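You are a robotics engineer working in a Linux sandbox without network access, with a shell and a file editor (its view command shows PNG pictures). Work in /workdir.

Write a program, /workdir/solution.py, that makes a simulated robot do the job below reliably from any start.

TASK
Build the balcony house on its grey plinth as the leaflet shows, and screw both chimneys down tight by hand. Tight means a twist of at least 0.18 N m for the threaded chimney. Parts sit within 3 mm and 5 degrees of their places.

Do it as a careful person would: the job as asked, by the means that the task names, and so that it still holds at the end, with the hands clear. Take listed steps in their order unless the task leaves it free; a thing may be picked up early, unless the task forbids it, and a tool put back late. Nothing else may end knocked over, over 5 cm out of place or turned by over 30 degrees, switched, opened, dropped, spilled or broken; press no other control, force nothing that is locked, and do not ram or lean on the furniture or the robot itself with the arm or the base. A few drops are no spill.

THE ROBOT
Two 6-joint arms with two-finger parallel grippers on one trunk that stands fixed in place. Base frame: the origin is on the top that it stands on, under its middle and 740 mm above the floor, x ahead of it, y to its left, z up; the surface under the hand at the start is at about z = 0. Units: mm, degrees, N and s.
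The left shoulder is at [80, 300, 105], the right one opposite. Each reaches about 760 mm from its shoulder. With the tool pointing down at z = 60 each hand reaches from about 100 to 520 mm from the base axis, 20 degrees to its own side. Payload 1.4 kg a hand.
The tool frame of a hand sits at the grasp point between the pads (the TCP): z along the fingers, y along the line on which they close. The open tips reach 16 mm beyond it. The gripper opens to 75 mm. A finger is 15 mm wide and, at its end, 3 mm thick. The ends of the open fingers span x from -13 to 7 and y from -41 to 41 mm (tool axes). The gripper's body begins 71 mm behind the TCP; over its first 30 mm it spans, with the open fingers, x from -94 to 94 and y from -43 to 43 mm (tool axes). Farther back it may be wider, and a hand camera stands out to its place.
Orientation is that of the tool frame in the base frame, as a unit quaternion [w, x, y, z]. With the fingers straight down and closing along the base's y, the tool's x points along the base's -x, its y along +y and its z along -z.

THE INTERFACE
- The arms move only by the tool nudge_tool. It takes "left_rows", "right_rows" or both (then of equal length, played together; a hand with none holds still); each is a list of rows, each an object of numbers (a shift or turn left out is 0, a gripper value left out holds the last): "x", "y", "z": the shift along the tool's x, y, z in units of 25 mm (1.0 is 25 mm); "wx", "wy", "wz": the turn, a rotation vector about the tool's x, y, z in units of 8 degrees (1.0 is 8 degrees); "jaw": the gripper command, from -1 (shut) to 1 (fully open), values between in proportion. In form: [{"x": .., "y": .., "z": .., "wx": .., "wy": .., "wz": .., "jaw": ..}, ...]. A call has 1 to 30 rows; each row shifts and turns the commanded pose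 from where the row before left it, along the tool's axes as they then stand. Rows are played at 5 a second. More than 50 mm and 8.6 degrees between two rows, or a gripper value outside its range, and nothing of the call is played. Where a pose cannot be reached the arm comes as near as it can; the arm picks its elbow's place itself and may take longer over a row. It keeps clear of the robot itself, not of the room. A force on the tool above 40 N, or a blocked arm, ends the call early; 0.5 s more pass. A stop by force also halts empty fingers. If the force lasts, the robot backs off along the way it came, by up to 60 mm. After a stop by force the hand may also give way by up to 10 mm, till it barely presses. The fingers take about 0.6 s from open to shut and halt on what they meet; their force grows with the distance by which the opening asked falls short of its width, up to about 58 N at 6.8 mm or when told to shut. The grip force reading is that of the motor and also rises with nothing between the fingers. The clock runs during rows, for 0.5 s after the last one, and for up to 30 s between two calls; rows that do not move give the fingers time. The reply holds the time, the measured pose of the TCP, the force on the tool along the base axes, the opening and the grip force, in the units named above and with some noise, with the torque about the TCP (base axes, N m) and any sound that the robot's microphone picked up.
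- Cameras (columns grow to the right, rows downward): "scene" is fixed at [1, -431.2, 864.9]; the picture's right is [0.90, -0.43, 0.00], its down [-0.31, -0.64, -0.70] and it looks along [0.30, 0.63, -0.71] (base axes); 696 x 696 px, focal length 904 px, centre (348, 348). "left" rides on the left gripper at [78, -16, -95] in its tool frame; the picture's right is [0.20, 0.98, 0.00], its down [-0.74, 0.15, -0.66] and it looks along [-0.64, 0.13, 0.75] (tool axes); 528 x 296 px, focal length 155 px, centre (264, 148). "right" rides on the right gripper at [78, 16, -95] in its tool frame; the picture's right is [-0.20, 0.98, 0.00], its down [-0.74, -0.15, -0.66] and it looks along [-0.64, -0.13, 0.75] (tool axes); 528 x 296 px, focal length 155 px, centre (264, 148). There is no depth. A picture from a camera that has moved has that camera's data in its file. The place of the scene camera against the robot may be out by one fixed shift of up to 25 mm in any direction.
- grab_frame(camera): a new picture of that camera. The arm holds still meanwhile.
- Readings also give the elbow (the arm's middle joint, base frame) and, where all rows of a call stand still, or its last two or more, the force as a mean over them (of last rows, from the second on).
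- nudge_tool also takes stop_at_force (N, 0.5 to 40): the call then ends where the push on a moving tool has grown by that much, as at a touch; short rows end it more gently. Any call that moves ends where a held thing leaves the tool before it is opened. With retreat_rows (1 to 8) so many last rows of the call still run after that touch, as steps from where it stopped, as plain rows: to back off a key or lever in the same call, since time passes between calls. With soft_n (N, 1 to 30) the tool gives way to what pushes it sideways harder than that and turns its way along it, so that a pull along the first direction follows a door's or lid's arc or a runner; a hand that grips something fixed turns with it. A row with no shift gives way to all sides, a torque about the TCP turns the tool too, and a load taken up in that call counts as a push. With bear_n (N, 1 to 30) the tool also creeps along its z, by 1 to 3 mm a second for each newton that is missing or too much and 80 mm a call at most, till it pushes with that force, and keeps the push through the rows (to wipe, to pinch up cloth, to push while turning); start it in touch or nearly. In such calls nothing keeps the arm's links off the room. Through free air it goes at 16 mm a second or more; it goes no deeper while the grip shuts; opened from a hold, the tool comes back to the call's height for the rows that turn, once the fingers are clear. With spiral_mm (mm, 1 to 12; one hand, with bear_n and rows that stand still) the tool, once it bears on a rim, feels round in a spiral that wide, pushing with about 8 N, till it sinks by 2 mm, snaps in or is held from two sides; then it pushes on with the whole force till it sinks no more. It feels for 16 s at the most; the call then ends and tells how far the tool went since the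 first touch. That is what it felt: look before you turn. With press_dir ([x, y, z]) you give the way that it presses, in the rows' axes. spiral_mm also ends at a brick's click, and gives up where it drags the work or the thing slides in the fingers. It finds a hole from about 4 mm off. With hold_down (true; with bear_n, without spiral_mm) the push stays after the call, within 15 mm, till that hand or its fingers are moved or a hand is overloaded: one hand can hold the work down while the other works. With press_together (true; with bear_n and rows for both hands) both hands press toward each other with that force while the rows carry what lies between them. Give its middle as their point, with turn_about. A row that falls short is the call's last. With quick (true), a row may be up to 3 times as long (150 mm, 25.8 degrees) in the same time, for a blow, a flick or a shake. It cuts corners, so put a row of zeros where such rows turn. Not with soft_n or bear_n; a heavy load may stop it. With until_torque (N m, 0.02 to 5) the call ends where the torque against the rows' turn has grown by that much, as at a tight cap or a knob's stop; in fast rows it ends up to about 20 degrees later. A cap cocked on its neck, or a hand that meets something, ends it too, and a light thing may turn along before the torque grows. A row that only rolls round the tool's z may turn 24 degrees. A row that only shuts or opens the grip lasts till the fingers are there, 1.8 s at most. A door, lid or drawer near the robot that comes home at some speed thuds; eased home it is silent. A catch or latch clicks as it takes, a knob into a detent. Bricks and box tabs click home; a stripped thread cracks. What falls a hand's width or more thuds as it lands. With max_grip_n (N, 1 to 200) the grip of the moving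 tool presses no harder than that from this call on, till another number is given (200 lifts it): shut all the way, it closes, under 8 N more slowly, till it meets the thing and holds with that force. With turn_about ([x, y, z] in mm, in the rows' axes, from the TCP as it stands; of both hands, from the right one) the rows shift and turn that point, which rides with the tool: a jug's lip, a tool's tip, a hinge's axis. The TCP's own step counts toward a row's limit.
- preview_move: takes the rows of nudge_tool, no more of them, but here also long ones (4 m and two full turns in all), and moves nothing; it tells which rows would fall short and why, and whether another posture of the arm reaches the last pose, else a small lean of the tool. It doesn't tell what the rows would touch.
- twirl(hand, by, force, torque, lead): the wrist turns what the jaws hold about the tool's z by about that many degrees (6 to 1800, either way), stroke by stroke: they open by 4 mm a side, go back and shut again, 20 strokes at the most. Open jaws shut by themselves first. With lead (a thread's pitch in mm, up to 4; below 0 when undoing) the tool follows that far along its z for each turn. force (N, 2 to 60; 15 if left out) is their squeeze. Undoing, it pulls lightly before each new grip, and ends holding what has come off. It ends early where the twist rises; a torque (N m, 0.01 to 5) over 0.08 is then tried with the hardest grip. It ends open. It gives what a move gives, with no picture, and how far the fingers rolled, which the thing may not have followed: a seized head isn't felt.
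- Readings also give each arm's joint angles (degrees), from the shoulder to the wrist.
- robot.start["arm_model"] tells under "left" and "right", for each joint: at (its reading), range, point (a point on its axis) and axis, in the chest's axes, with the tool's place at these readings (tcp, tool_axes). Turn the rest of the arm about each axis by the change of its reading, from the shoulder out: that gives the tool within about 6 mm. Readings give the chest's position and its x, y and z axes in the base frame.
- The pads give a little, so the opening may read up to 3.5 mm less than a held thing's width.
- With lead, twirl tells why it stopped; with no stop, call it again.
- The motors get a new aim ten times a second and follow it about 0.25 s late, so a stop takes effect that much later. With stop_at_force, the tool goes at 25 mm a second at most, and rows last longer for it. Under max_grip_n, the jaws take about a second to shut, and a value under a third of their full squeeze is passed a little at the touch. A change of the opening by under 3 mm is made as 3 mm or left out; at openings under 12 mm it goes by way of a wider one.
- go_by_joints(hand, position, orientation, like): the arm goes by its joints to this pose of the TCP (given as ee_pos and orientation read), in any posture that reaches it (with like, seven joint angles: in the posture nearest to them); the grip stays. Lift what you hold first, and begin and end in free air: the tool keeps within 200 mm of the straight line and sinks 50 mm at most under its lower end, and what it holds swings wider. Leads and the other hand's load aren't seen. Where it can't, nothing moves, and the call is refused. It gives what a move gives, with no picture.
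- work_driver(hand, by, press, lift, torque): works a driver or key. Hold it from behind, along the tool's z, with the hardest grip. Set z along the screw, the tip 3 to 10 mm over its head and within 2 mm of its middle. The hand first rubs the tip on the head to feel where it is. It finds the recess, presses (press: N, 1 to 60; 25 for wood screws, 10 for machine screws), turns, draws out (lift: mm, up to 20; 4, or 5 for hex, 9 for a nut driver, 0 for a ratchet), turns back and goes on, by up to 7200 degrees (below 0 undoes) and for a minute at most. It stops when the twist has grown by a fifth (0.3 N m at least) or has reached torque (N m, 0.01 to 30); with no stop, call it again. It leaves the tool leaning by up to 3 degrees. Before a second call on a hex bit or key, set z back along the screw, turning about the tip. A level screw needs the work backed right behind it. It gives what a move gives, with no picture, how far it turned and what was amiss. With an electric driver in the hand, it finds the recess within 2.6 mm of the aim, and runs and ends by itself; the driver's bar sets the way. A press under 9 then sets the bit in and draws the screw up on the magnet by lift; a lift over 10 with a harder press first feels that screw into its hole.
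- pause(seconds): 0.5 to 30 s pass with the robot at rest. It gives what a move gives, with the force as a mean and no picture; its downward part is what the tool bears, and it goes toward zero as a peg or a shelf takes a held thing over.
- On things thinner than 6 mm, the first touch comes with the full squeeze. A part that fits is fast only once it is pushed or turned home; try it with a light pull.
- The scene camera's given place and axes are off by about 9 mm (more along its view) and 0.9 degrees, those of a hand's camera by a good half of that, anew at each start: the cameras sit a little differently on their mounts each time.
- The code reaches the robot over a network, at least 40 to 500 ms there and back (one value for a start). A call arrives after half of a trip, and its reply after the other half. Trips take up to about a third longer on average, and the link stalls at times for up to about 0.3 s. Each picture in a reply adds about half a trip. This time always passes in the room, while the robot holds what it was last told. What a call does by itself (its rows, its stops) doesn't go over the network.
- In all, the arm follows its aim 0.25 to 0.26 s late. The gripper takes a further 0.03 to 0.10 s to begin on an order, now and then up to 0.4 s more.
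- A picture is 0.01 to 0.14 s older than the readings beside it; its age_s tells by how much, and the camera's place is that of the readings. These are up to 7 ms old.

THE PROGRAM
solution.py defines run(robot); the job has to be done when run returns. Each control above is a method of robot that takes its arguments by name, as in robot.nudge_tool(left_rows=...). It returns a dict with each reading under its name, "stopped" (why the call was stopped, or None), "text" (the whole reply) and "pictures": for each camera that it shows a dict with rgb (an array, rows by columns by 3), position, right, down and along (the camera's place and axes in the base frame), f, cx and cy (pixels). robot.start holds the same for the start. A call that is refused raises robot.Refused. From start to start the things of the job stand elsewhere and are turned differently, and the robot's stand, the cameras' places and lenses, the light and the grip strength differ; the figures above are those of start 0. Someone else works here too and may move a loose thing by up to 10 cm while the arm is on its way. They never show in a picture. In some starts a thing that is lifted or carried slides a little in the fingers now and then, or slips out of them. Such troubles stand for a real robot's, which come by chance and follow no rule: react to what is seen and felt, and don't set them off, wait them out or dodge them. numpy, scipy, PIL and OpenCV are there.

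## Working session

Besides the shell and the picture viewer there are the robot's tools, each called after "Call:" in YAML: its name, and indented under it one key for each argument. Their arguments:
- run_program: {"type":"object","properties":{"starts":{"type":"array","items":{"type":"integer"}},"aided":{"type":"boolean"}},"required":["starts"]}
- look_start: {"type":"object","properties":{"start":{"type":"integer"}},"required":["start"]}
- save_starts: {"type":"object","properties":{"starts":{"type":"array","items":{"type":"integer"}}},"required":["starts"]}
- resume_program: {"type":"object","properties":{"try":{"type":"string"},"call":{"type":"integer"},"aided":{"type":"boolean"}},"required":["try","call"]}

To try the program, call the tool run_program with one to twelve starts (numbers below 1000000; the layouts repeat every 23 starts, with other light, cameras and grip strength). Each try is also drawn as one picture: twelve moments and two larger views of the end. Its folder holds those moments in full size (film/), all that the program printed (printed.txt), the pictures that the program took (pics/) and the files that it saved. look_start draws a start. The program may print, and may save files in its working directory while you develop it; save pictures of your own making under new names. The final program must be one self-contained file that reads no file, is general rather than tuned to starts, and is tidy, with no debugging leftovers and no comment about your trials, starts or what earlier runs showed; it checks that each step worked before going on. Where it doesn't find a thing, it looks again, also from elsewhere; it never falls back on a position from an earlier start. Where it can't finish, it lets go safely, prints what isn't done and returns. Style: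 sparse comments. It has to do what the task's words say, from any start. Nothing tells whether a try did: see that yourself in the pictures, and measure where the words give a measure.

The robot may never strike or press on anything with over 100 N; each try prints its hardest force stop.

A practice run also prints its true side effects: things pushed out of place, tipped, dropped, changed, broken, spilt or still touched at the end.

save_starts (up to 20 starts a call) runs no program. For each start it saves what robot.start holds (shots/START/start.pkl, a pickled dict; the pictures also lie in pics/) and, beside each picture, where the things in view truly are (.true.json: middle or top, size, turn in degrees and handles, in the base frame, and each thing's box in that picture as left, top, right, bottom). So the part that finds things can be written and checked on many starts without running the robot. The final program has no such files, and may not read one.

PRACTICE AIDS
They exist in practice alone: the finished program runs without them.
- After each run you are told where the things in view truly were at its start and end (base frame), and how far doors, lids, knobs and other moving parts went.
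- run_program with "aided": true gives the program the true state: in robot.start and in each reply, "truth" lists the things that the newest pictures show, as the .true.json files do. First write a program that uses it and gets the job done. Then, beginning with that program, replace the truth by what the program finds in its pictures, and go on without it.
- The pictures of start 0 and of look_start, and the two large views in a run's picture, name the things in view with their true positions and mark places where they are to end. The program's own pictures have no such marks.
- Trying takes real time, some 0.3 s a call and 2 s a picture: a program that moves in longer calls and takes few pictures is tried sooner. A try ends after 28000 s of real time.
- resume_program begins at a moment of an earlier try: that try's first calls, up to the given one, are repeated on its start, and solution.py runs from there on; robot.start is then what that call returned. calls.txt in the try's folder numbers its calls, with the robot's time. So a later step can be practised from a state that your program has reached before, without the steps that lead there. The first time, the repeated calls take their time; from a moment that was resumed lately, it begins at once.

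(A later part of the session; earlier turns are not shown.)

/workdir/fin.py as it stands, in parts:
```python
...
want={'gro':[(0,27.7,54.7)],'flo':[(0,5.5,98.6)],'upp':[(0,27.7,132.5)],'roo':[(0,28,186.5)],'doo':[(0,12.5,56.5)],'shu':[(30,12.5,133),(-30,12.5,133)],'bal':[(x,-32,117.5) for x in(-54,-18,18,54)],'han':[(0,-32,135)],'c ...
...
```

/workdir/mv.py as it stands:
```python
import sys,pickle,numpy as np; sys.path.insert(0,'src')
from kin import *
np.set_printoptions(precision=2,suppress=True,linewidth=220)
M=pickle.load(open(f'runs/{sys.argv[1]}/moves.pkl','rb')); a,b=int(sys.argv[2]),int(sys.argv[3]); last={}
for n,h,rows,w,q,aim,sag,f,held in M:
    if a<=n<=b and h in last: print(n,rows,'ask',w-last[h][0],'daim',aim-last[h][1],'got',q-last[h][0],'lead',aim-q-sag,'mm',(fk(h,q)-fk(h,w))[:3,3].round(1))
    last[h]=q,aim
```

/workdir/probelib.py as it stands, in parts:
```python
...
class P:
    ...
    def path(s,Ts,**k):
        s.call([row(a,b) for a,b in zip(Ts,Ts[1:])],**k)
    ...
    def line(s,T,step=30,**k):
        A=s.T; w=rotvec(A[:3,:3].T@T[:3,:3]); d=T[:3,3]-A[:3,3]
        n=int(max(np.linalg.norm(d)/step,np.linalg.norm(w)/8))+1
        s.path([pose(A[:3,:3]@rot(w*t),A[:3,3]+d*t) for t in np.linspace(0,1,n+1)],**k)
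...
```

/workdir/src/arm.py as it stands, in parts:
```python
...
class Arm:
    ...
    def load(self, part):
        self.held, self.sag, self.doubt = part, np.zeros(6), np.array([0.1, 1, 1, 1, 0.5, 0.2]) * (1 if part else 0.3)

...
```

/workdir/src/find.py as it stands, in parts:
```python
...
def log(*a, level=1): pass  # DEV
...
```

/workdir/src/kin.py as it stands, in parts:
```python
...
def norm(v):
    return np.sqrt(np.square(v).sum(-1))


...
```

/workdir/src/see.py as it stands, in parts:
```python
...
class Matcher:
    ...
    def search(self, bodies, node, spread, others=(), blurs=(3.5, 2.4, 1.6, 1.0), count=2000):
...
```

```bash
cd /workdir && grep -n "handrail" runs/019_start36/log.txt | head -12 | cut -c1-200; grep -h "refind handrail\|gauge handrail" runs/019_*/log.txt | cut -c1-200; python -c "
import cv2,numpy as np
ims=[cv2.imread('runs/019_start36/'+n)[:,:1040] for n in ('s_0470_refindhandrail.jpg','s_0494_gaugehandrail.jpg')]
cv2.imwrite('v/m.png',np.vstack(ims))"; cat src/see.py | sed -n '/^def agreement/,$p' | head -120
```

```text
29:     hunt handrail [ 231.48 -630.35    5.4 ] 1 0.0
30:     hunt handrail [412.55  71.86   5.4 ] 1 0.29
31:     hunt handrail [ 478.8 -617.1    5.4] 2 0.11
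32:     hunt handrail [ 478.8 -617.1    5.4] 2 0.17
33:     hunt handrail [222.65 566.5    5.4 ] 2 0.28
34:     hunt handrail [222.65 566.5    5.4 ] 2 0.17
47:[8 14s cpu5] first sight 16 ['door rack', 'upper storey', 'handrail']
86:[46 83s cpu13] reviewed 16 16 ['door rack', 'upper storey', 'handrail']
96:     reading handrail [array([0.62, 0.62])]
97:     hunt handrail [425.8 -25.3   5.4] 3 0.62
147:[105 239s cpu34] stock handrail [424.93 -34.24   5.35] 0.3 [ 0.42  0.57 46.34] [154.6]
410:[464 682s cpu56] LEG handrail right final pinch [0. 0. 8.] lean 7.0 [ 0.   17.28  0.    0.  ]
[440 570s cpu49] refind handrail [ 0.61 -0.27  0.09  0.1  -0.01 -0.03] [0.83 0.79] [ 0.83  1.   79.69]
[444 572s cpu49] refind handrail [-0.12  0.17 -0.13 -0.   -0.01 -0.05] [0.76] [  0.76   0.99 104.39]
[469 599s cpu52] gauge handrail [-0.22 -0.19  0.01 -0.31 -0.43 -0.24] 0.76 [(0.76, 0.0), (0.76, 0.1), (0.32, 5.2)] [  0.34   0.79 178.88]
[492 849s cpu59] refind handrail [ 0.16 -0.37  0.05  0.01 -0.08  0.39] [0.86 0.82] [ 0.86  1.   82.82]
[494 852s cpu59] refind handrail [-0.08 -0.28 -0.02 -0.01  0.02 -0.03] [0.78] [  0.78   1.   104.65]
[519 883s cpu61] gauge handrail [-0.57 -0.46  0.24 -0.31  0.08  0.16] 0.83 [(0.83, 0.2), (0.78, 0.4), (0.4, 8.6)] [  0.43   0.78 190.18]
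[455 713s cpu54] refind handrail [-0.58 -0.48  0.14 -0.02 -0.02 -0.  ] [0.85 0.81] [ 0.85  1.   81.75]
[458 716s cpu54] refind handrail [ 0.47  0.17  0.07 -0.02  0.04 -0.02] [0.76] [  0.76   1.   110.88]
[480 741s cpu56] gauge handrail [-0.21 -0.04 -0.37 -0.02 -0.07  0.11] 0.78 [(0.78, -0.4), (0.78, -0.3), (0.35, 9.2)] [  0.37   0.79 246.18]
[469 790s cpu57] refind handrail [ 0.02 -0.03  0.04  0.07  0.    0.07] [0.77 0.72] [ 0.76  1.   81.9 ]
[473 794s cpu57] refind handrail [-0.26 -0.26  0.01  0.02  0.   -0.12] [0.65] [  0.65   0.99 117.63]
[495 824s cpu63] gauge handrail [ 0.08 -0.5   0.51  0.53 -0.1  -0.25] 0.79 [(0.78, 0.5), (0.79, 0.5), (0.3, 8.2)] [  0.3    0.9  220.33]
[446 666s cpu59] refind handrail [ 0.34  0.51  0.22 -0.03  0.08 -0.12] [0.89 0.85] [ 0.89  1.   77.37]
[448 668s cpu59] refind handrail [ 0.14  0.58  0.03  0.    0.01 -0.25] [0.03] [  0.06   0.   134.57]
[484 743s cpu70] refind handrail [ 0.36 -0.32  0.    0.    0.01  0.14] [0.9  0.87] [ 0.91  1.   95.82]
[487 745s cpu71] refind handrail [-0.35  0.22 -0.06 -0.01 -0.02 -0.09] [0.76] [  0.76   0.99 125.42]
[510 776s cpu77] gauge handrail [ 0.62  0.83 -0.33 -0.21 -0.47 -0.4 ] 0.78 [(0.78, -0.3), (0.77, -0.2), (0.3, 5.2)] [  0.3    0.92 272.77]
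[102 227s cpu34] refind handrail [-1.7  -0.79  0.12  0.13 -0.   -0.31] [0.83 0.79] [ 0.83  1.   84.22]
[105 229s cpu34] refind handrail [ 0.42 -0.3  -0.24 -0.01  0.01 -0.02] [0.76] [  0.76   0.99 115.38]
[119 243s cpu34] refind handrail [-1.93  1.03  0.07 -0.   -0.05 -0.19] [0.87 0.84] [ 0.88  1.   83.65]
[486 639s cpu54] refind handrail [-0.31 -1.33 -0.04 -0.01  0.02 -0.29] [0.87 0.83] [ 0.87  1.   83.69]
[489 641s cpu54] refind handrail [-0.   -0.07 -0.04 -0.01 -0.03  0.04] [0.74] [  0.74   0.99 113.69]
[512 659s cpu56] gauge handrail [-0.78  0.24  0.24  0.22  0.15 -0.07] 0.82 [(0.82, 0.2), (0.82, 0.3), (0.36, 9.5)] [  0.37   0.82 192.49]
[565 761s cpu68] gauge handrail [ 0.1  -0.03  0.23 -0.08  0.01  0.02] 0.93 [(0.93, 0.2), (0.93, 0.3), (0.29, 9.5)] [ 0.4   0.58 45.07]
[468 692s cpu56] refind handrail [-1.3   1.48  0.05  0.07 -0.01 -0.27] [0.6  0.55] [ 0.59  0.91 81.31]
[470 694s cpu56] refind handrail [ 0.39 -0.57 -0.08  0.01 -0.01  0.13] [0.53] [  0.53   0.96 106.76]
[494 722s cpu61] gauge handrail [-0.35  0.75 -0.93 -0.6  -0.01 -0.4 ] 0.53 [(0.53, -0.9), (0.51, -0.6), (0.11, 7.7)] [  0.14   0.66 164.46]
[519 782s cpu66] refind handrail [-1.82 -0.09  0.13  0.05 -0.04 -0.37] [0.88 0.84] [ 0.88  1.   81.81]
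[521 785s cpu66] refind handrail [-0.    0.02 -0.09 -0.01 -0.01 -0.02] [0.78] [  0.78   1.   102.34]
[542 810s cpu70] gauge handrail [ 0.56  0.54 -0.52 -0.23 -0.21 -0.23] 0.78 [(0.78, -0.5), (0.78, -0.5), (0.36, 8.9)] [  0.36   0.85 278.62]
[500 673s cpu78] refind handrail [ 8.93  0.74  0.23  0.07 -0.08  0.21] [0.59 0.73] [ 0.77  1.   67.82]
[510 694s cpu80] refind handrail [-1.09 -0.36 -0.03  0.    0.02 -0.05] [0.79 0.75] [ 0.79  1.   84.25]
[514 698s cpu80] refind handrail [-0.03  0.21 -0.03 -0.01 -0.03 -0.01] [0.67] [  0.67   0.99 117.97]
[538 720s cpu85] gauge handrail [-0.35  0.6   0.28  0.1  -0.11  0.07] 0.82 [(0.81, 0.3), (0.82, 0.3), (0.3, 9.5)] [  0.31   0.83 248.52]
[686 995s cpu96] refind handrail [-0.55 -0.5   0.21  0.01  0.01 -0.02] [0.88 0.84] [ 0.88  1.   96.99]
[688 997s cpu96] refind handrail [-0.16 -0.02 -0.01  0.01  0.03 -0.1 ] [0.83] [ 0.83  0.98 84.49]
[715 1026s cpu101] gauge handrail [ 0.11  0.03  0.07 -0.03 -0.31  0.14] 0.82 [(0.82, 0.0), (0.82, 0.1), (0.31, 8.1)] [  0.36   0.7  165.92]
[768 1133s cpu113] gauge handrail [ 0.17  0.21  0.15  0.05  0.08 -0.05] 0.89 [(0.89, 0.2), (0.87, 0.2), (0.23, 10.5)] [ 0.32  0.59 76.24]
[426 510s cpu43] refind handrail [-0.21  0.17  0.04  0.04 -0.01 -0.16] [0.9  0.86] [ 0.9   0.99 75.62]
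[428 512s cpu43] refind handrail [ 0.12 -0.11 -0.05 -0.01  0.03  0.04] [0.81] [ 0.81  0.99 86.15]
[448 529s cpu45] gauge handrail [-0.48  0.38  1.09 -0.34  0.1  -0.48] 0.85 [(0.85, 0.9), (0.85, 1.1), (0.52, 7.2)] [ 0.52  0.9  99.61]
[515 705s cpu41] refind handrail [ 0.67 -0.28  0.08  0.06 -0.01  0.03] [0.75 0.71] [ 0.75  1.   53.21]
[520 709s cpu41] refind handrail [ 0.12 -0.19  0.15 -0.01 -0.03 -0.11] [0.77] [ 0.77  1.   83.24]
[551 742s cpu45] gauge handrail [-0.16 -0.65  0.26  0.28 -0.16  0.02] 0.78 [(0.78, 0.3), (0.71, 0.6), (0.23, 6.1)] [  0.25   0.78 160.14]
def agreement(outlines, body=None, view=None):
    """The share of the expected edges that is seen, and their amount."""
    mine = [o for o in outlines if body in (None, o.body) and view in (None, o.view)]
    total = sum(o.weight.sum() for o in mine)
    return sum(o.support() for o in mine) / (total + 1.0), total


def colour_agreement(views, body, others):
    """The share of a body that shows its own paint, small patches counting for more."""
    seen, expected = np.zeros((2, ROBOT + 1))
    for view in views:
        uv = view.project(apply(body.world, body.shape.corners)).clip(0, view.size)
        low, high = uv.min(0), uv.max(0)
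        uv = lattice(*np.linspace(low, high, 20).T).reshape(-1, 2)
        _, paint, _, which = cast(view.eye, view.rays(uv), [body, *others, *view.robot_bodies])
        uv, paint = uv[which == 0], paint[which == 0]
        area = np.prod(high - low) ** 0.75
        np.add.at(expected, paint, area)
        odds = view.paints(lookup(view.rgb, uv))[paint, np.arange(len(uv))]
        np.add.at(seen, paint, area * np.minimum(2 * odds, 1))
    weight = np.sqrt(expected)
    weight[STEEL] = 0
    return (seen / (expected + 1e-9)) @ weight / (weight.sum() + 1e-9)


def paint_lead(views, a, b, others):
    """How much better the first of two bodies suits the pixels where they would look different."""
    leads = [np.zeros(30)]
    for view in views:
        uv = view.project(apply(a.world, a.shape.corners)).clip(0, view.size)
        uv = lattice(*(np.arange(low, high + 1, 1.5) for low, high in zip(uv.min(0), uv.max(0)))).reshape(-1, 2)
        paints = np.array([cast(view.eye, view.rays(uv), [body, *others, *view.robot_bodies])[1] for body in (a, b)])
        odds = np.log(view.paints(lookup(view.rgb, uv))[paints, np.arange(len(uv))] + 0.05)
        leads.append((odds[0] - odds[1])[paints[0] != paints[1]])
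    return np.concatenate(leads).mean()


class Matcher:
    """Scores many poses at once against a picture's edges and the borders of one paint."""

    def __init__(self, view, paint=None):
        self.view, self.field, self.blurred = view, view.grain, {}
        if paint is not None:
            area = view.paint_maps[paint].astype(np.float32) / 255
            slopes = [cv2.Sobel(area, -1, *d, scale=0.4) for d in ((1, 0), (0, 1))]
            self.field = cv2.merge([view.grain, *slopes])

    def search(self, bodies, node, spread, others=(), blurs=(3.5, 2.4, 1.6, 1.0), count=2000):
        view = self.view
        outlines = [Outline(view, b, [*bodies, *others], gap=4) for b in bodies]
        P, n, w, inward = (np.concatenate(x) for x in zip(*[
            (apply(o.body.world, o.points), o.pixels()[1], o.weight, o.inward) for o in outlines]))
        if len(P) < 4:
            return 0.0
        some = np.argsort(-w * RANDOM.uniform(0.3, 1, len(w)))[:80 + 12 * len(bodies)]
        wanted = np.c_[n[:, 0] ** 2 - n[:, 1] ** 2, 2 * n.prod(1), n * inward[:, None]] * w[:, None]
        wanted = np.float32(wanted[some, :self.field.shape[2]] / (w[some].sum() + 1.5)).ravel()
        local = np.float32(np.c_[apply(inv(node.world), P[some]), np.ones(len(some))].T)
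        lens = np.c_[np.eye(3, 2) * view.f, np.r_[view.centre - 0.5, 1], np.zeros(3)]
        lens = lens @ inv(view.node.world) @ node.world
        x, spread = np.zeros((1, 6)), np.array(spread, float)
        for level, blur in enumerate(blurs):
            if blur not in self.blurred:
                self.blurred[blur] = cv2.GaussianBlur(self.field, (0, 0), blur)
            tries = count // 3 if level else count
            x = np.r_[x, x[np.arange(tries) % len(x)] + RANDOM.normal(size=(tries, 6)) * spread]
            c = (np.float32(lens @ untwist(x)).reshape(-1, 4) @ local).reshape(len(x), 3, -1)
            z = np.maximum(c[:, 2], 1)
            found = cv2.remap(self.blurred[blur], c[:, 0] / z, c[:, 1] / z, cv2.INTER_LINEAR)
            score = found.reshape(len(x), -1) @ wanted
            x, spread = x[np.argsort(-score)[:max(3, count // 80 >> level)]], spread * (0.5 if level else 0.3)
        node.T = node.T @ (inv(untwist(x[0])) if node in view.node.chain() else untwist(x[0]))
        return score.max()
```

View /workdir/v/m.png

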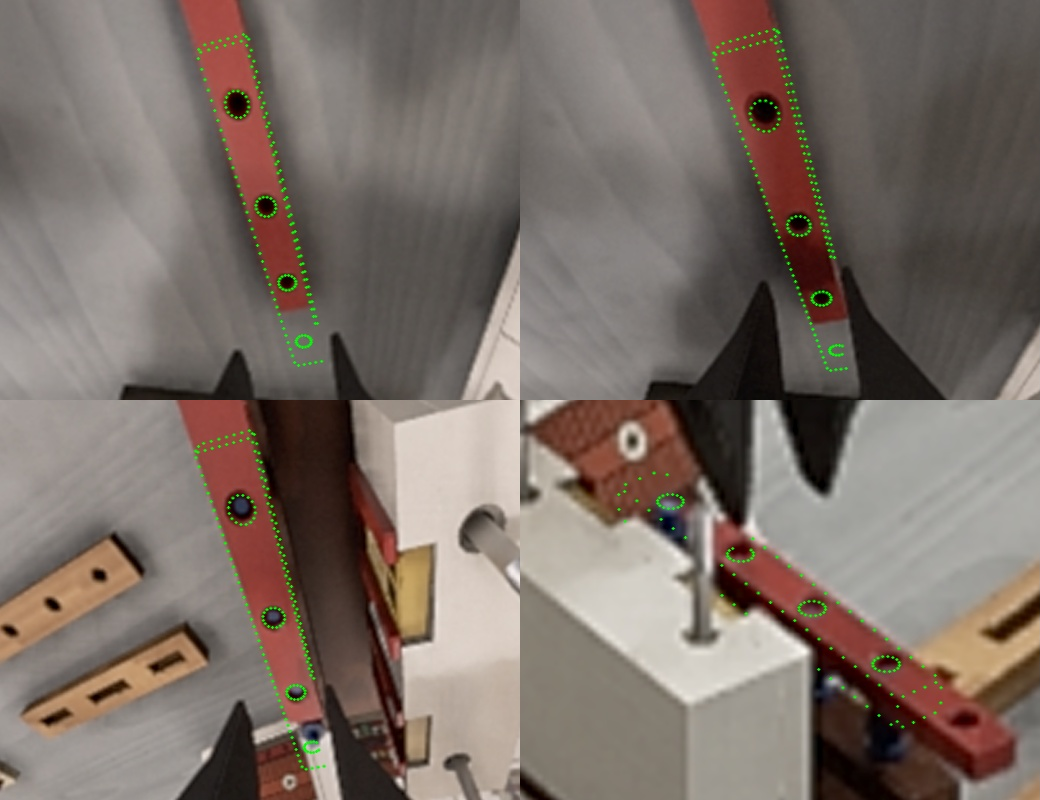

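```bash
cd /workdir && python mv.py 019_start47 180 192; python mv.py 019_start39 755 772;  python mv.py 019_start37 436 447; sed -n 190,194p runs/019_start47/calls.txt | cut -c1-400; grep -c "aim reset" runs/019_*/log.txt; grep -h "joints allow" runs/0*/log.txt runs/0*/printed.txt | head -3 | cut -c1-400
```

```text
180 1 ask [-0.17  0.03 -0.04  0.16 -0.04 -0.22] daim [-0.12  0.08 -0.11  0.44 -0.05 -0.36] got [-0.1  -0.26  0.13 -0.05  0.01  0.13] lead [-0.52  0.37 -0.34  0.49 -0.35 -0.76] mm [-0.3  0.3  0.6]
181 4 ask [ 0.07 -1.08  4.45 -4.07  0.31  0.53] daim [ 0.28 -1.93  5.38 -4.97  0.87  1.66] got [ 0.19 -1.05  4.49 -4.11 -0.05  1.11] lead [-0.43 -0.51  0.55 -0.38  0.57 -0.22] mm [0.4 1.1 0.6]
182 5 ask [ 0.03 -0.8   9.1  -8.29  0.35 -0.63] daim [ 0.12 -0.79  9.13 -8.33  0.31 -0.83] got [-0.01 -0.74  9.26 -8.72  0.09 -0.38] lead [-0.31 -0.55  0.42  0.01  0.78 -0.66] mm [ 1.  -0.2 -0.1]
183 5 ask [-0.    0.35  7.9  -8.    0.24 -0.29] daim [-0.    1.25  8.05 -8.42  0.17 -0.25] got [ 0.41  0.1   8.22 -9.08  0.4   0.26] lead [-0.72  0.59  0.26  0.67  0.55 -1.17] mm [1.7 1.3 0.2]
184 5 ask [-0.33  1.89  6.75 -7.6  -0.16 -0.6 ] daim [-0.04  1.81  7.07 -8.69 -0.63 -0.13] got [ 0.18  2.19  6.27 -8.02 -0.27  0.05] lead [-0.94  0.21  1.07  0.    0.2  -1.35] mm [3.3 1.8 1.8]
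185 5 ask [-0.55  2.72  6.59 -8.65  0.1  -0.7 ] daim [-0.01  2.99  6.1  -9.07  0.17 -0.03] got [  0.31   3.37   6.29 -10.05   0.05   0.29] lead [-1.26 -0.16  0.88  0.99  0.31 -1.67] mm [ 5.2  3.  -0.1]
186 5 ask [-0.9   3.86  5.36 -8.1   0.04 -1.04] daim [ 0.    4.5   5.06 -9.51  0.06  0.01] got [ 0.36  3.92  4.77 -9.36  0.03  0.71] lead [-1.62  0.42  1.17  0.83  0.34 -2.37] mm [6.6 4.5 3.8]
187 1 ask [0. 0. 0. 0. 0. 0.] daim [ 1.62 -0.42 -1.17 -0.83 -0.34  2.37] got [ 0.81  0.01 -0.15 -0.33  0.28  1.39] lead [-0.81 -0.01  0.15  0.33 -0.28 -1.39] mm [2.  3.2 0.4]
188 1 ask [-0.81 -0.01  0.15  0.33 -0.28 -1.39] daim [0. 0. 0. 0. 0. 0.] got [ 0.61 -0.01 -0.39 -0.69 -1.23  0.32] lead [-1.42 -0.01  0.55  1.01  0.95 -1.71] mm [5.3 7.8 6. ]
189 4 ask [ 0.07 -6.34 -8.81 15.06  0.02  0.1 ] daim [ 1.21 -7.13 -9.44 13.9  -0.2   1.38] got [ 0.7  -6.3  -9.3  12.81 -0.52  0.88] lead [-0.92 -0.52 -0.09  2.67  1.29 -1.21] mm [7.6 2.2 6.5]
192 21 ask [  -6.84  -10.83    2.3   -25.92   23.43 -128.59] daim [  -6.16  -10.79    2.97  -29.01   22.51 -127.81] got [  -5.58  -11.13    2.79  -27.94   22.53 -126.07] lead [-1.5  -0.19  0.09  1.6   1.27 -2.94] mm [ 6.1 11.1  4.6]
756 23 ask [-86.94  20.3   -9.     1.71  -7.17 101.62] daim [-87.29  21.03  -9.05   2.91  -7.4  101.99] got [-86.57  20.82  -9.46   1.6   -7.13 101.69] lead [-0.62 -0.04 -0.12  0.53 -0.42  0.35] mm [2.8 1.9 0.2]
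758 19 ask [ 73.71 -19.03  52.81  -7.66  -0.05 -51.71] daim [ 74.51 -19.56  53.59  -8.59  -0.05 -52.49] got [ 73.3  -19.21  52.71  -7.87  -0.67 -52.07] lead [ 0.65 -0.3   0.68 -0.2   0.21 -0.06] mm [ 1.2 -0.5  0.6]
760 16 ask [78.81 28.29 -1.69 14.13 52.71  7.23] daim [78.46 29.1  -2.93 14.79 52.88  7.77] got [78.92 28.51 -2.08 14.38 52.2   7.88] lead [ 0.13  0.26 -0.19  0.17  0.89 -0.23] mm [-1.  -0.5 -0.5]
762 34 ask [-63.37  14.91 -38.2   -0.39 -45.76 124.28] daim [-63.75  15.09 -37.37  -0.18 -46.93 124.84] got [-59.01  13.49 -39.37  -2.09 -27.19 118.83] lead [ -4.6    1.9    1.75   2.12 -18.95   5.88] mm [21.  26.1 16.3]
763 34 ask [ -4.36   1.42   1.17   1.7  -18.57   5.46] daim [0. 0. 0. 0. 0. 0.] got [ -4.63   0.97   1.67   1.42 -18.3    5.04] lead [ 0.03  0.93  0.08  0.7  -0.65  0.84] mm [-0.4  2.7  0.2]
765 9 ask [-41.64 -37.49  40.17 -13.25 -19.05   9.57] daim [-41.87 -38.83  40.6  -14.32 -18.83   9.22] got [-41.61 -36.85  39.78 -13.2  -18.69   9.31] lead [-0.27 -1.12  0.97 -0.47 -0.74  0.68] mm [ 0.8  1.3 -0.6]
769 14 ask [-47.36  12.57 -52.26   7.47  12.61 -89.06] daim [-47.34  14.07 -53.75   8.35  13.67 -90.12] got [-47.15  13.01 -52.63   7.36  12.62 -88.89] lead [-0.45  0.04 -0.21  0.53  0.37 -0.59] mm [2.  1.8 0.1]
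770 41 ask [142.3   51.25 -24.82 -30.76  13.62  18.95] daim [142.35  52.78 -26.3  -31.75  13.99  19.18] got [121.13  20.56 -16.02 -26.47   1.8    1.78] lead [21.41 31.17 -9.38 -4.7  12.2  17.6 ] mm [ 109.  -168.   198.2]
771 41 ask [21.17 30.69 -8.8  -4.28 11.82 17.18] daim [0. 0. 0. 0. 0. 0.] got [21.28 28.95 -6.52 -5.33 11.7  17.52] lead [ 0.13  2.23 -2.86  0.63  0.5   0.08] mm [-2.5 -3.1  4.1]
436 4 ask [ 0.15  0.1   3.16 -3.13  0.11 -0.03] daim [ 0.14  0.43  3.22 -3.14  0.1  -0.17] got [-0.    0.04  3.18 -3.31  0.09 -0.13] lead [ 0.47 -0.1   0.56 -0.23  0.62  0.68] mm [1.  0.6 0.4]
437 1 ask [ 0.15  0.08  0.53 -0.38  0.02  0.1 ] daim [ 0.13  0.26  0.55 -0.57  0.02  0.08] got [ 0.02  0.01  0.04 -0.05  0.01  0.02] lead [ 0.58  0.15  1.07 -0.75  0.63  0.75] mm [1.  0.5 2.7]
438 1 ask [0. 0. 0. 0. 0. 0.] daim [-0.58 -0.15 -1.07  0.75 -0.63 -0.75] got [-0.15  0.14 -0.27  0.26 -0.1  -0.29] lead [ 0.15 -0.14  0.27 -0.26  0.1   0.29] mm [0.5 0.7 0.4]
439 1 ask [ 0.15 -0.14  0.27 -0.26  0.1   0.29] daim [0. 0. 0. 0. 0. 0.] got [-0.06 -0.09  0.12 -0.13  0.02  0.1 ] lead [ 0.21 -0.06  0.15 -0.13  0.09  0.19] mm [0.6 1.  0.4]
440 3 ask [-0.01  0.24 -7.98  7.75 -0.01 -0.01] daim [-0.04  0.66 -8.42  8.19 -0.02 -0.05] got [-0.09  0.33 -7.93  7.47  0.08 -0.03] lead [ 0.25  0.29 -0.62  0.7  -0.04  0.24] mm [ 1.3  0.3 -0.5]
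443 15 ask [ 35.46  29.24 -24.47 -14.24   9.46  20.06] daim [ 35.45  29.43 -24.44 -14.45   9.88  20.24] got [ 35.23  28.75 -23.86 -14.55   9.23  19.59] lead [ 0.47  0.97 -1.19  0.73  0.61  0.89] mm [0.7 2.  1. ]
445 3 ask [ 0.75  1.34  8.54 -9.68  0.36  0.63] daim [  0.62   1.11  10.18 -10.76   0.25   0.45] got [ 0.89  1.5   8.44 -9.55  0.68  0.63] lead [ 0.19  0.45  0.68 -0.55  0.15  0.68] mm [-0.4 -0.1 -1. ]
190 308.8 s grab_frame
191 309.4 s grab_frame
192 314.9 s nudge_tool
193 315.1 s grab_frame
194 316.9 s nudge_tool
runs/019_start26/log.txt:0
runs/019_start29/log.txt:0
runs/019_start31/log.txt:0
runs/019_start32/log.txt:0
runs/019_start33/log.txt:0
runs/019_start35/log.txt:0
runs/019_start36/log.txt:0
runs/019_start37/log.txt:2
runs/019_start38/log.txt:0
runs/019_start39/log.txt:0
runs/019_start40/log.txt:0
runs/019_start47/log.txt:2
left joints allow a turn about the tool's z of: [120.0, -120.0]
left joints allow a turn about the tool's z of: [120.0, -120.0]
left joints allow a turn about the tool's z of: [120.0, -120.0]
```

```bash
cd /workdir && cat > leadplot.py <<'EOF'
import sys,pickle,numpy as np,cv2; sys.path.insert(0,'src')
from kin import *
ims=[]
for r in sys.argv[1:]:
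    M=pickle.load(open(f'runs/{r}/moves.pkl','rb')); hs=[m[1] for m in M]; h=max(set(hs),key=hs.count)
    M=[m for m in M if m[1]==h and m[2]<=30]
    im=np.zeros((6*50,1300,3),np.uint8)+255
    for j in range(6):
        cv2.line(im,(0,25+50*j),(1300,25+50*j),(200,200,200))
        for m in M: cv2.circle(im,(int(m[0]*1.1),int(25+50*j-10*(m[5]-m[4])[j])),1,(0,0,255) if m[8] else (200,0,0),-1)
    for x in range(0,1200,100): cv2.putText(im,str(x),(int(x*1.1),296),0,0.35,(0,0,0))
    cv2.putText(im,r,(1150,15),0,0.5,(0,0,0)); im[-1]=0; ims.append(im)
cv2.imwrite('v/m.png',np.vstack(ims))
EOF
python leadplot.py 019_start47 019_start39 019_start37 019_start26; grep -h "aim reset" runs/019_*/log.txt
```

```text
[251 411s cpu32] aim reset 10.4 3.04
[274 440s cpu33] aim reset 17.17 2.77
[147 264s cpu23] aim reset 12.05 3.25
[197 327s cpu24] aim reset 19.4 3.45
```

View /workdir/v/m.png

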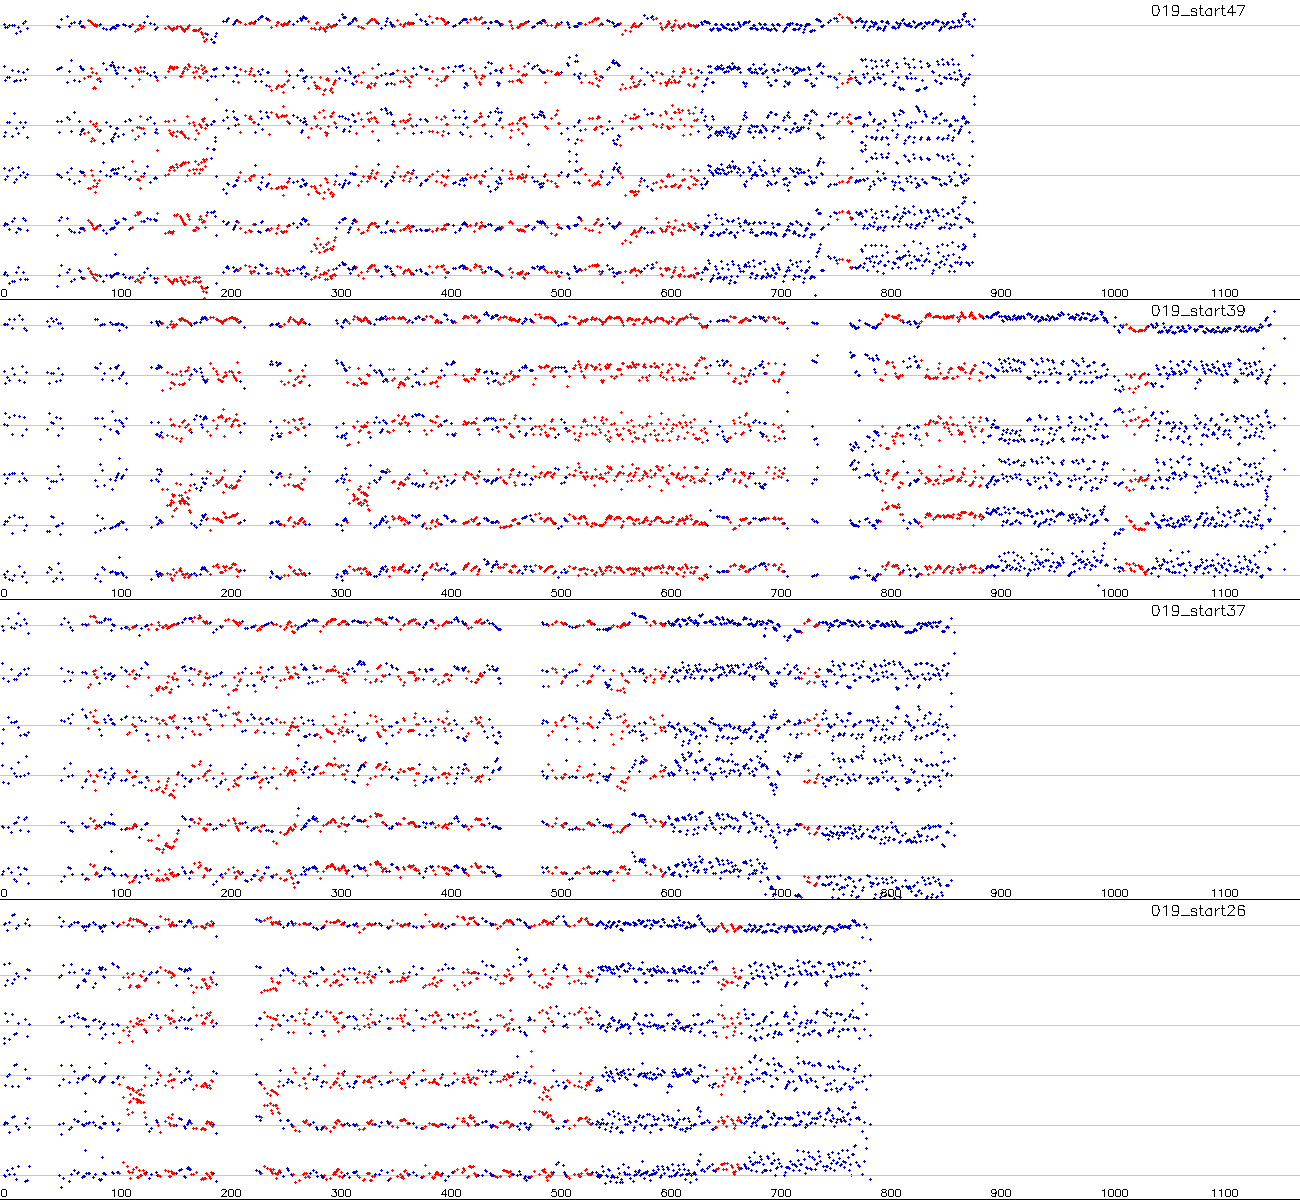

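```bash
cd /workdir && for s in 29 33 35 38 39; do grep -A1 "SETBACK.*\(where\|moved\)" runs/019_start$s/log.txt | grep -v "^--" | cut -c1-330; done; grep -v "hold try" runs/019_start39/log.txt | awk -F'[][ ]' '$2>=485 && $2<=560' | cut -c1-200 | head -70
```

```text
[87 214s cpu20] SETBACK the ground storey is not where it was
[87 214s cpu20] vs truth flo -9,6,-0/1 | han -7,8,-1/1 | chi -6,5,0/-22 | chi -2,6,0/-21 | pli -3,7,-0/1 | bal -4,3,-0 | upp -10,9,-0/0 | shu 0,7,-0/1 | bal -2,8,-0 | shu -2,7,-0/0 | doo -1,7,-0/1 | bal -3,8,-0 | roo -12,7,-0/1 | bal -4,4,-0
[448 668s cpu59] SETBACK the handrail is not where it was
[448 668s cpu59] vs truth gro -2,-2,0/0 | flo -3,-2,0/-1 | bal -3,-2,-0 | bal -2,-2,-0 | chi -3,-1,0/22 | pli -2,-2,1/-1 | chi -3,-1,0/-22 | upp -2,-1,-0/-0 | shu -3,-3,-1/-0 | bal -3,-2,-0 | shu -2,-1,-1/-1 | bal -3,-1,-0 | doo -1,-2,-1/-1 | roo 19,-2,0/-0
[513 785s cpu77] SETBACK a part has been moved
[513 785s cpu77] vs truth gro -1,-2,-0/0 | flo -2,-2,-0/-0 | bal -3,-3,-1 | bal -3,-3,-1 | chi -3,-1,0/22 | pli -2,-2,0/-0 | chi -3,-1,0/-22 | upp -2,-2,-0/-0 | shu -3,-3,-1/-0 | bal -3,-2,-1 | shu -2,-2,-1/-0 | bal -2,-2,-1 | doo -1,-2,-1/-1 | roo -2,-1,0/-0 | han -2,-2,-1/-1
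[539 699s cpu57] SETBACK the roof is not where it was
[539 699s cpu57] vs truth flo 2,4,-0/-0 | bal 2,5,-1 | chi 2,4,0/-22 | chi 2,4,0/-22 | shu 2,5,-1/0 | doo 2,4,-1/-0 | shu 3,5,-1/0 | pli 2,5,-0/1 | upp 2,5,-0/0 | han 2,4,-1/1 | bal 3,4,-1 | bal 2,4,-1 | bal 3,5,-1 | gro 2,5,-0/0
[410 531s cpu56] SETBACK the baluster is not where it was
[410 531s cpu56] vs truth flo -6,1,0/-0 | gro -6,1,0/1 | pli -7,1,1/-0 | bal -7,1,-0 | bal -7,0,-0 | bal -7,1,-0 | shu -8,1,-1/-0 | shu -42,-48,-1/-0 | han -7,-7,-1/-0 | roo -9,2,0/0 | doo -6,0,-1/1 | upp -8,1,0/1 | chi -7,0,0/-22 | chi -8,1,0/-22
[501 673s cpu78] SETBACK a part has been moved
[501 673s cpu78] vs truth flo -7,1,0/-0 | gro -6,1,0/1 | pli -7,1,1/-0 | bal -7,1,0 | bal -7,2,0 | bal -8,1,0 | shu -8,1,-1/0 | shu -7,1,-1/-0 | han -9,2,-1/-0 | roo -9,2,0/0 | doo -6,0,-1/1 | upp -8,2,0/-0 | chi -7,0,0/-22 | chi -8,1,0/-22 | bal -7,1,0
[741 1069s cpu102] SETBACK the roof is not where it was
[741 1069s cpu102] vs truth flo -7,-4,-0/-0 | han -7,-3,-1/0 | gro -7,-2,0/0 | pli -7,-3,0/-1 | bal -7,-2,-0 | chi -8,-2,0/22 | bal -7,-3,-0 | chi -8,-2,0/22 | bal 27,-14,-0 | bal 62,-24,-1 | upp -6,-2,-0/-0
[486 754s cpu68] hold baluster [-0.47 -0.1  -1.32  0.05 -0.73 -0.01] [1.44 1.  ] [array([ 0.55, 16.25])]
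[489 757s cpu69] house [-0.2  -1.57  0.33 -0.51  0.15 -0.29] [0.65 0.65 0.65] [array([  0.6 , 680.82]), array([  0.79, 238.51])]
[489 757s cpu69] hold baluster [-0.49 -0.28 -1.42  0.2  -1.02 -0.08] [1.31 1.2 ] [array([ 0.58, 15.27]), array([0.71, 4.09])]
[494 762s cpu70] house [-0.45 -0.01 -0.33  0.   -0.01  0.13] [0.62 0.62 0.63] [array([  0.58, 706.58]), array([  0.79, 240.53])]
[494 762s cpu71] hold baluster [-0.59 -0.3  -1.32  0.21 -1.29 -0.08] [1.36 1.09] [array([ 0.55, 17.26]), array([0.01, 0.31])]
[500 770s cpu71]    TRUE rel [-1.99 -0.5  15.69] 164.0 tilt 1 est [ 0.59 -0.44 15.77]  plinth [422.0, -191.0, 106.0] -16.0
[501 772s cpu71] lower 0 [1.11 0.08 2.33] [ 0.06 -0.43  0.04] [ 0.2 -1.  -0.3]
[502 773s cpu71] lower -2.5 [1.15 0.1  2.83] [ 0.06 -0.43  0.01] [ 0.4 -1.3  3.4]
[503 774s cpu71]    TRUE rel [-1.03 -0.23  0.69] 163.0 tilt 1 est [1.02 0.57 0.97]  plinth [422.0, -191.0, 106.0] -16.0
[507 776s cpu72] house [ 0.25 -0.42  0.09 -0.04 -0.05 -0.31] [0.65 0.64 0.65] [array([  0.59, 624.88]), array([  0.78, 240.55])]
[507 776s cpu72] gauge baluster [ 0.02  0.29  0.55 -0.13 -0.07 -0.01] 0.63 [(0.63, 0.5), (0.5, 1.5), (0.22, 9.1)] [ 0.29  0.61 45.07]
[507 776s cpu72]    TRUE rel [-1.03 -0.23  0.69] 164.0 tilt 0 est [-0.09  0.32  0.55]  plinth [422.0, -191.0, 106.0] -16.0
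[507 776s cpu72] LEG baluster right final pinch [ 0.  0. 22.] lean 28.0 [ 0.   15.34  0.    0.  ]
[509 782s cpu72] refind baluster [-0.79  0.66 -0.03 -0.01 -0.   -0.08] [0.71 0.68] [ 0.72  0.99 30.44]
[511 784s cpu72] refind baluster [ 0.17 -0.46 -0.05 -0.   -0.01 -0.51] [0.7] [ 0.7   0.98 41.92]
[514 787s cpu72] at grasp [ 0.57 -0.22  1.08 -0.22  0.68  0.1 ] [-0.08 -0.21 -1.22]
[515 788s cpu72] shut 11.7 12.6 [-0.08 -0.31 -1.03]
[517 790s cpu72] hold baluster [-1.65 -0.13 -1.49  0.08 -0.37 -0.04] [1.44 1.08] [array([ 0.46, 16.59])]
[520 793s cpu73] house [ 0.19  0.16  0.27 -0.   -0.08  0.  ] [0.65 0.65 0.65] [array([  0.6 , 679.68]), array([  0.79, 250.12])]
[520 793s cpu73] hold baluster [-1.97 -0.16 -1.27  0.1  -0.62 -0.04] [1.32 1.3 ] [array([ 0.59, 15.43]), array([0.57, 2.52])]
[525 798s cpu75] house [-0.44 -0.01  0.06 -0.04  0.12  0.11] [0.64 0.64 0.64] [array([  0.59, 739.17]), array([  0.77, 251.38])]
[525 798s cpu75] hold baluster [-3.84 -0.65  2.88  0.4  -2.74 -0.28] [1.07 1.09] [array([ 0.63, 15.46]), array([0., 0.])]
[531 806s cpu75]    TRUE rel [-5.44 -1.82 18.92] 58.0 tilt 3 est [ 0.59 -0.19 16.06]  plinth [422.0, -191.0, 106.0] -16.0
[532 808s cpu75] lower 0 [-0.36 -1.26  7.78] [ 0.06 -0.9  -0.33] [0.8 0.2 4.3]
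[537 810s cpu76] house [ 0.11  0.04 -0.23  0.07 -0.04  0.06] [0.63 0.63 0.63] [array([  0.58, 742.98]), array([  0.78, 251.4 ])]
[537 810s cpu76] hold baluster [-3.87 -0.62  2.89  0.37 -2.77 -0.26] [1.34 0.95] [array([ 0.58, 15.46]), array([0., 0.])]
[539 814s cpu76]    TRUE rel [-6.12 -3.06 14.92] 58.0 tilt 3 est [-0.28 -0.38 12.07]  plinth [422.0, -191.0, 106.0] -16.0
[540 816s cpu76] lower 0 [-0.51 -0.59  7.75] [ 0.08 -0.6  -0.09] [0.6 1.  4.1]
[544 818s cpu77] house [-0.08  0.14  0.43  0.01  0.    0.05] [0.63 0.63 0.63] [array([  0.58, 740.29]), array([  0.78, 249.01])]
[544 818s cpu78] hold baluster [-4.01 -0.68  2.91  0.37 -2.93 -0.25] [1.32 0.85] [array([ 0.59, 14.28]), array([0.  , 0.06])]
[550 826s cpu78]    TRUE rel [-2.96 -3.19 17.92] 58.0 tilt 3 est [ 2.84 -0.93 14.1 ]  plinth [422.0, -191.0, 106.0] -16.0
[551 828s cpu78] lower 0 [-0.14 -1.37  7.44] [ 0.18 -0.77  0.03] [ 0.8 -0.7  3.9]
[558 833s cpu79] house [ 0.13 -0.16  0.08 -0.06 -0.01 -0.1 ] [0.64 0.64 0.64] [array([  0.59, 718.87]), array([  0.78, 248.76])]
[558 833s cpu79] hold baluster [-3.95 -0.67  3.07  0.34 -3.07 -0.23] [1.53] [array([ 0.67, 15.44]), array([0.05, 0.06])]
```

```bash
cd /workdir && cat > fin2.py <<'EOF'
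import sys,glob,re,numpy as np,collections
np.set_printoptions(precision=1,suppress=True,linewidth=200)
exec(open('fin.py').read().splitlines()[1])
A=collections.defaultdict(list)
for r in sys.argv[1:]:
  for d in sorted(glob.glob(f'runs/{r}_*')):
    f=[l for l in open(d+'/log.txt') if ' FINAL ' in l]
    if not f: continue
    E={}
    for m in re.finditer(r'(\w{3}) \[([^\]]*)\] (-?\d+) t',f[0]):
        if m[1]=='pli': continue
        p=np.array(m[2].split(),float); e=p-want[m[1]]; k=np.linalg.norm(e,axis=1).argmin(); E[m[1],k]=e[k]
    c=(E['chi',0]+E['chi',1])[:2]/3
    for (n,k),e in E.items():
        if abs(e).max()<9: A[n].append(e[:2]-c)
    g=lambda n: np.mean([e[:2]-c for (m,k),e in E.items() if m==n],0)
    print(d[5:],*[f'{n} {g(n)}' for n in ('gro','upp','flo','bal','han','roo')])
for n,v in A.items(): v=np.array(v); print(n,len(v),v.mean(0),v.std(0),np.linalg.norm(v-v.mean(0),axis=1).max().round(1))
EOF
python fin2.py 019 018; grep -h -B7 "gauge floor" runs/019_start{29,35}/log.txt | cut -c1-200
```

```text
019_start26 gro [1.1 0. ] upp [-0.8 -0.6] flo [-0.4 -0.2] bal [-1.1 -0.8] han [-1.1 -1.6] roo [ 0.1 -0.6]
019_start29 gro [-1.2  0.4] upp [0.2 0.6] flo [-1.5 -0.4] bal [-1.9 -0.2] han [-2.6 -1.2] roo [-0.6  0.9]
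019_start31 gro [0.2 0.6] upp [0.2 0.6] flo [-1.5 -0.4] bal [-1.6 -0.7] han [-2.  -0.4] roo [0.8 1.1]
019_start32 gro [0.1 0.4] upp [-0.1 -0.5] flo [1.  1.1] bal [0.3 0.7] han [-0.1  1.1] roo [0.1 0.1]
019_start33 gro [ 0.3 -0.8] upp [0.5 0.1] flo [ 1.  -0.4] bal [ 1.6 -0.2] han [ 2.  -0.3] roo [ 0.3 -1.1]
019_start35 gro [-0.6 -0.6] upp [-0.6 -0.6] flo [ 1.6 -0.8] bal [ 2.6 -0.6] han [ 2.7 -0.5] roo [ 0.8 -1.1]
019_start36 gro [-0.2  0.4] upp [ 1.  -0.3] flo [-0.1 -0.5] bal [-1.   0.2] han [-36.7   0.9] roo [ 1.  -0.6]
019_start37 gro [ 0.8 -0.3] upp [ 0.8 -0.3] flo [-0.8 -1.3] bal [-0.6 -0.9] han [ 0. -1.] roo [-0.6 -0.8]
019_start38 gro [-0.3 -0.2] upp [-0.3 -0.2] flo [ 1.2 -0.4] bal [ 1.4 -0.2] han [ 1.  -0.1] roo [ 1.1 -0.7]
019_start39 gro [-0.7 -1.1] upp [-0.1  0.2] flo [-0.6 -0.4] bal [-1.7 -1. ] han [-1.4 -1. ] roo [ 0.2 -1. ]
019_start40 gro [ 1.  -0.6] upp [ 1.  -0.6] flo [-1.1 -0.9] bal [-1.8 -0.7] han [-1.4 -0.1] roo [0.3 0.4]
019_start47 gro [-1. -0.] upp [ 0.4 -0.2] flo [0.9 0.4] bal [1.1 0.8] han [1.5 0.4] roo [ 1.  -1.3]
018_start19 gro [-1.4  0.1] upp [-0.7 -0.7] flo [-0.4  0.2] bal [-0.3  0.5] han [-0.2  0.2] roo [-0.  -0.3]
018_start4 gro [-0.4 -0. ] upp [-0.4 -0. ] flo [-0.3  0.5] bal [0.7 0.3] han [ 0.2 -0.2] roo [-0.4 -0.3]
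018_start5 gro [0.6 0.2] upp [0.6 0.2] flo [-0.4  0. ] bal [-1.4  0.1] han [-2.4  0.9] roo [-0.3  0.4]
018_start7 gro [-0.6  0.6] upp [-0.6  0.6] flo [-0.8  0.6] bal [-1.   0.5] han [-1.1  0.2] roo [-0.9  1.2]
gro 16 [-0.1 -0.1] [0.8 0.5] 1.3
flo 16 [-0.1 -0.2] [1.  0.6] 1.9
upp 16 [ 0.1 -0.1] [0.6 0.4] 1.1
roo 16 [ 0.2 -0.2] [0.6 0.8] 1.8
doo 14 [-0.3  0. ] [1.  0.6] 1.8
shu 32 [0.2 0. ] [0.9 0.8] 2.2
bal 64 [-0.3 -0.1] [1.4 0.9] 3.6
han 15 [-0.3 -0.2] [1.6 0.7] 3.1
chi 32 [ 0.1 -0. ] [0.2 0.3] 0.8
[253 513s cpu45]    TRUE rel [  0.41   0.32 124.4 ] 0.0 tilt 1 est [ -0.05   0.09 124.62] [-0.49  0.37  0.04] plinth [400.0, 199.0, 106.0] -55.0
[254 515s cpu45] lower 112.3 [-1.01  0.48  0.13] [-0.02  0.23  0.05] [ 1.7 -0.8 -0.4]
[255 517s cpu45] lower 74.03 [-1.2   0.54 -0.53] [-0.13  0.01  0.03] [ 1.  -0.2 -0.1]
[256 519s cpu45] lower 35.77 [-1.29 -0.01  0.29] [-0.18 -0.36  0.06] [ 0.4 -0.1  0.2]
[257 521s cpu45] lower -2.5 [-1.28  0.    2.93] [-0.01 -0.6  -0.01] [-0.5 -1.1  1.9]
[258 522s cpu45]    TRUE rel [-0.16 -0.5   0.4 ] 0.0 tilt 0 est [-0.48 -1.02  1.28] [ 0.48 -0.36 -0.01] plinth [400.0, 199.0, 106.0] -55.0
[262 525s cpu45] house [ 0.56 -0.19 -0.17 -0.05 -0.01 -0.3 ] [0.78] [array([  0.81, 155.54]), array([  0.75, 235.57])]
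[262 525s cpu45] gauge floor [-0.71 -0.7   0.08  0.39 -0.3   0.06] 0.79 [(0.79, 0.1), (0.75, 0.1), (0.29, 7.7)] [  0.29   0.86 249.24]
--
[237 379s cpu39] lower 112.3 [ 0.38  0.42 -0.52] [ 0.04  0.49 -0.13] [ 1.  -0.2  0.2]
[238 380s cpu39] lower 74.03 [-0.02 -0.52  0.19] [-0.06  0.15 -0.16] [0.4 0.2 0.4]
[239 382s cpu39] lower 35.77 [ 0.42 -0.93  0.48] [-0.25  0.41 -0.11] [0.4 0.  0.2]
[240 383s cpu39] lower -2.5 [ 0.03 -0.26  3.17] [-0.01 -0.23 -0.17] [ 0.6 -0.6  2.3]
[241 384s cpu39]    TRUE rel [ 0.42 -0.52  0.4 ] 0.0 tilt 0 est [0.48 0.32 1.01] [ 0.37  0.18 -0.13] plinth [381.0, -189.0, 106.0] -122.0
     still moving [0.91 0.33]
[246 387s cpu39] house [-0.14 -0.39 -0.08 -0.06 -0.04  0.27] [0.78] [array([  0.82, 155.41]), array([  0.75, 261.78])]
[246 387s cpu40] gauge floor [ 0.8  -0.28  0.02 -0.06  0.18 -0.03] 0.78 [(0.78, 0.0), (0.75, -0.1), (0.28, 7.2)] [  0.28   0.9  232.23]
```

```bash
cd /workdir && cat > bias.py <<'EOF'
import sys,glob,re,numpy as np,collections
np.set_printoptions(precision=1,suppress=True,linewidth=200)
A=collections.defaultdict(list)
for r in sys.argv[1:]:
  for d in sorted(glob.glob(f'runs/{r}_*')):
    name=None; rows=[]
    for l in list(open(d+'/log.txt'))+['LEG x left']:
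        m=re.search(r'LEG (.*?) (left|right)',l)
        if m:
            if name and len(rows)>=3:
                k=max(i for i,x in enumerate(rows) if x[2]>6.9) if any(x[2]>6.9 for x in rows) else 0
                k=k-1 if name in('door','shutter') else k
                if len(rows)>=k+3 and abs(rows[k][0])<4: A[name].append(np.array(rows[k:k+3]))
            name=m[1]; rows=[]
        m=re.search(r'TRUE rel \[([^\]]*)\].*est \[([^\]]*)\].*plinth \[([^\]]*)\] (\S+)',l)
        if m:
            t,e=(np.array(m[k].split(),float) for k in (1,2)); p=np.array(m[3].split(','),float); y=np.radians(float(m[4]))
            foot=np.array([60,300*np.sign(p[1])]); s=np.sign((p[:2]-foot)@[np.cos(y),np.sin(y)])
            rows.append(np.r_[t*(s,1,1),e[:2]*(s,1)])
for n,v in A.items():
    v=np.array(v); print(n[:7].ljust(8),len(v),'true',*v[:,:,:2].mean(0),'sd',*v[:,:,:2].std(0),'est',*v[:,:,3:].mean(0))
EOF
python bias.py 019 018
```

```text
ground   23 true [-0.1 -0.4] [0.2 0.2] [0.1 0.1] sd [0.7 0.7] [0.5 0.6] [0.6 0.6] est [-0.2 -0.2] [0.7 0.7] [0.2 0.2]
door     22 true [-0.2 -0.8] [-0.3  0.3] [-0.  -0.2] sd [0.6 0.8] [0.8 0.7] [0.7 0.7] est [-0.3 -0. ] [-0.3  0.8] [-0.  -0.2]
floor    21 true [-0.1 -0.3] [-0.3 -0.4] [-0.3 -0.4] sd [0.7 0.9] [0.6 0.7] [0.6 0.7] est [ 0.  -0.1] [-0.2 -0.1] [-0.3 -0.6]
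upper s  20 true [-0.3  0.3] [0.2 0.2] [0.4 0.1] sd [0.8 1.3] [0.7 0.7] [0.6 0.7] est [-0.3 -0. ] [ 0.2 -0.1] [0.3 0.1]
shutter  36 true [-0.2 -0.6] [-0.1  0.1] [-0.   0.2] sd [0.9 1. ] [0.5 0.6] [0.6 0.7] est [-0.3 -0.1] [-0.3  0.5] [-0.   0.1]
baluste  73 true [-0.6 -0.1] [-0.4  0.3] [-0.4  0.4] sd [1.1 1. ] [0.8 0.7] [0.7 0.8] est [ 0.  -0.1] [0.2 0.2] [-0.1  0.2]
handrai  18 true [-0.5  0.5] [-0.5  0.4] [-0.5  0.3] sd [0.8 0.7] [0.8 0.7] [0.7 0.6] est [-0.1  0.2] [-0.3 -0. ] [-0.1  0.1]
roof     17 true [-0.3  0.5] [-0.1  0.3] [-0.1  0.3] sd [0.7 1.3] [0.9 0.7] [0.8 0.7] est [-0.2 -0.1] [-0.1 -0.4] [-0.   0.1]
chimney  33 true [0.  0.2] [ 0.1 -0.1] [ 0.1 -0.1] sd [0.8 0.9] [0.4 0.6] [0.4 0.5] est [-0.3 -0.2] [-0.1 -0.2] [ 0.  -0.2]
```

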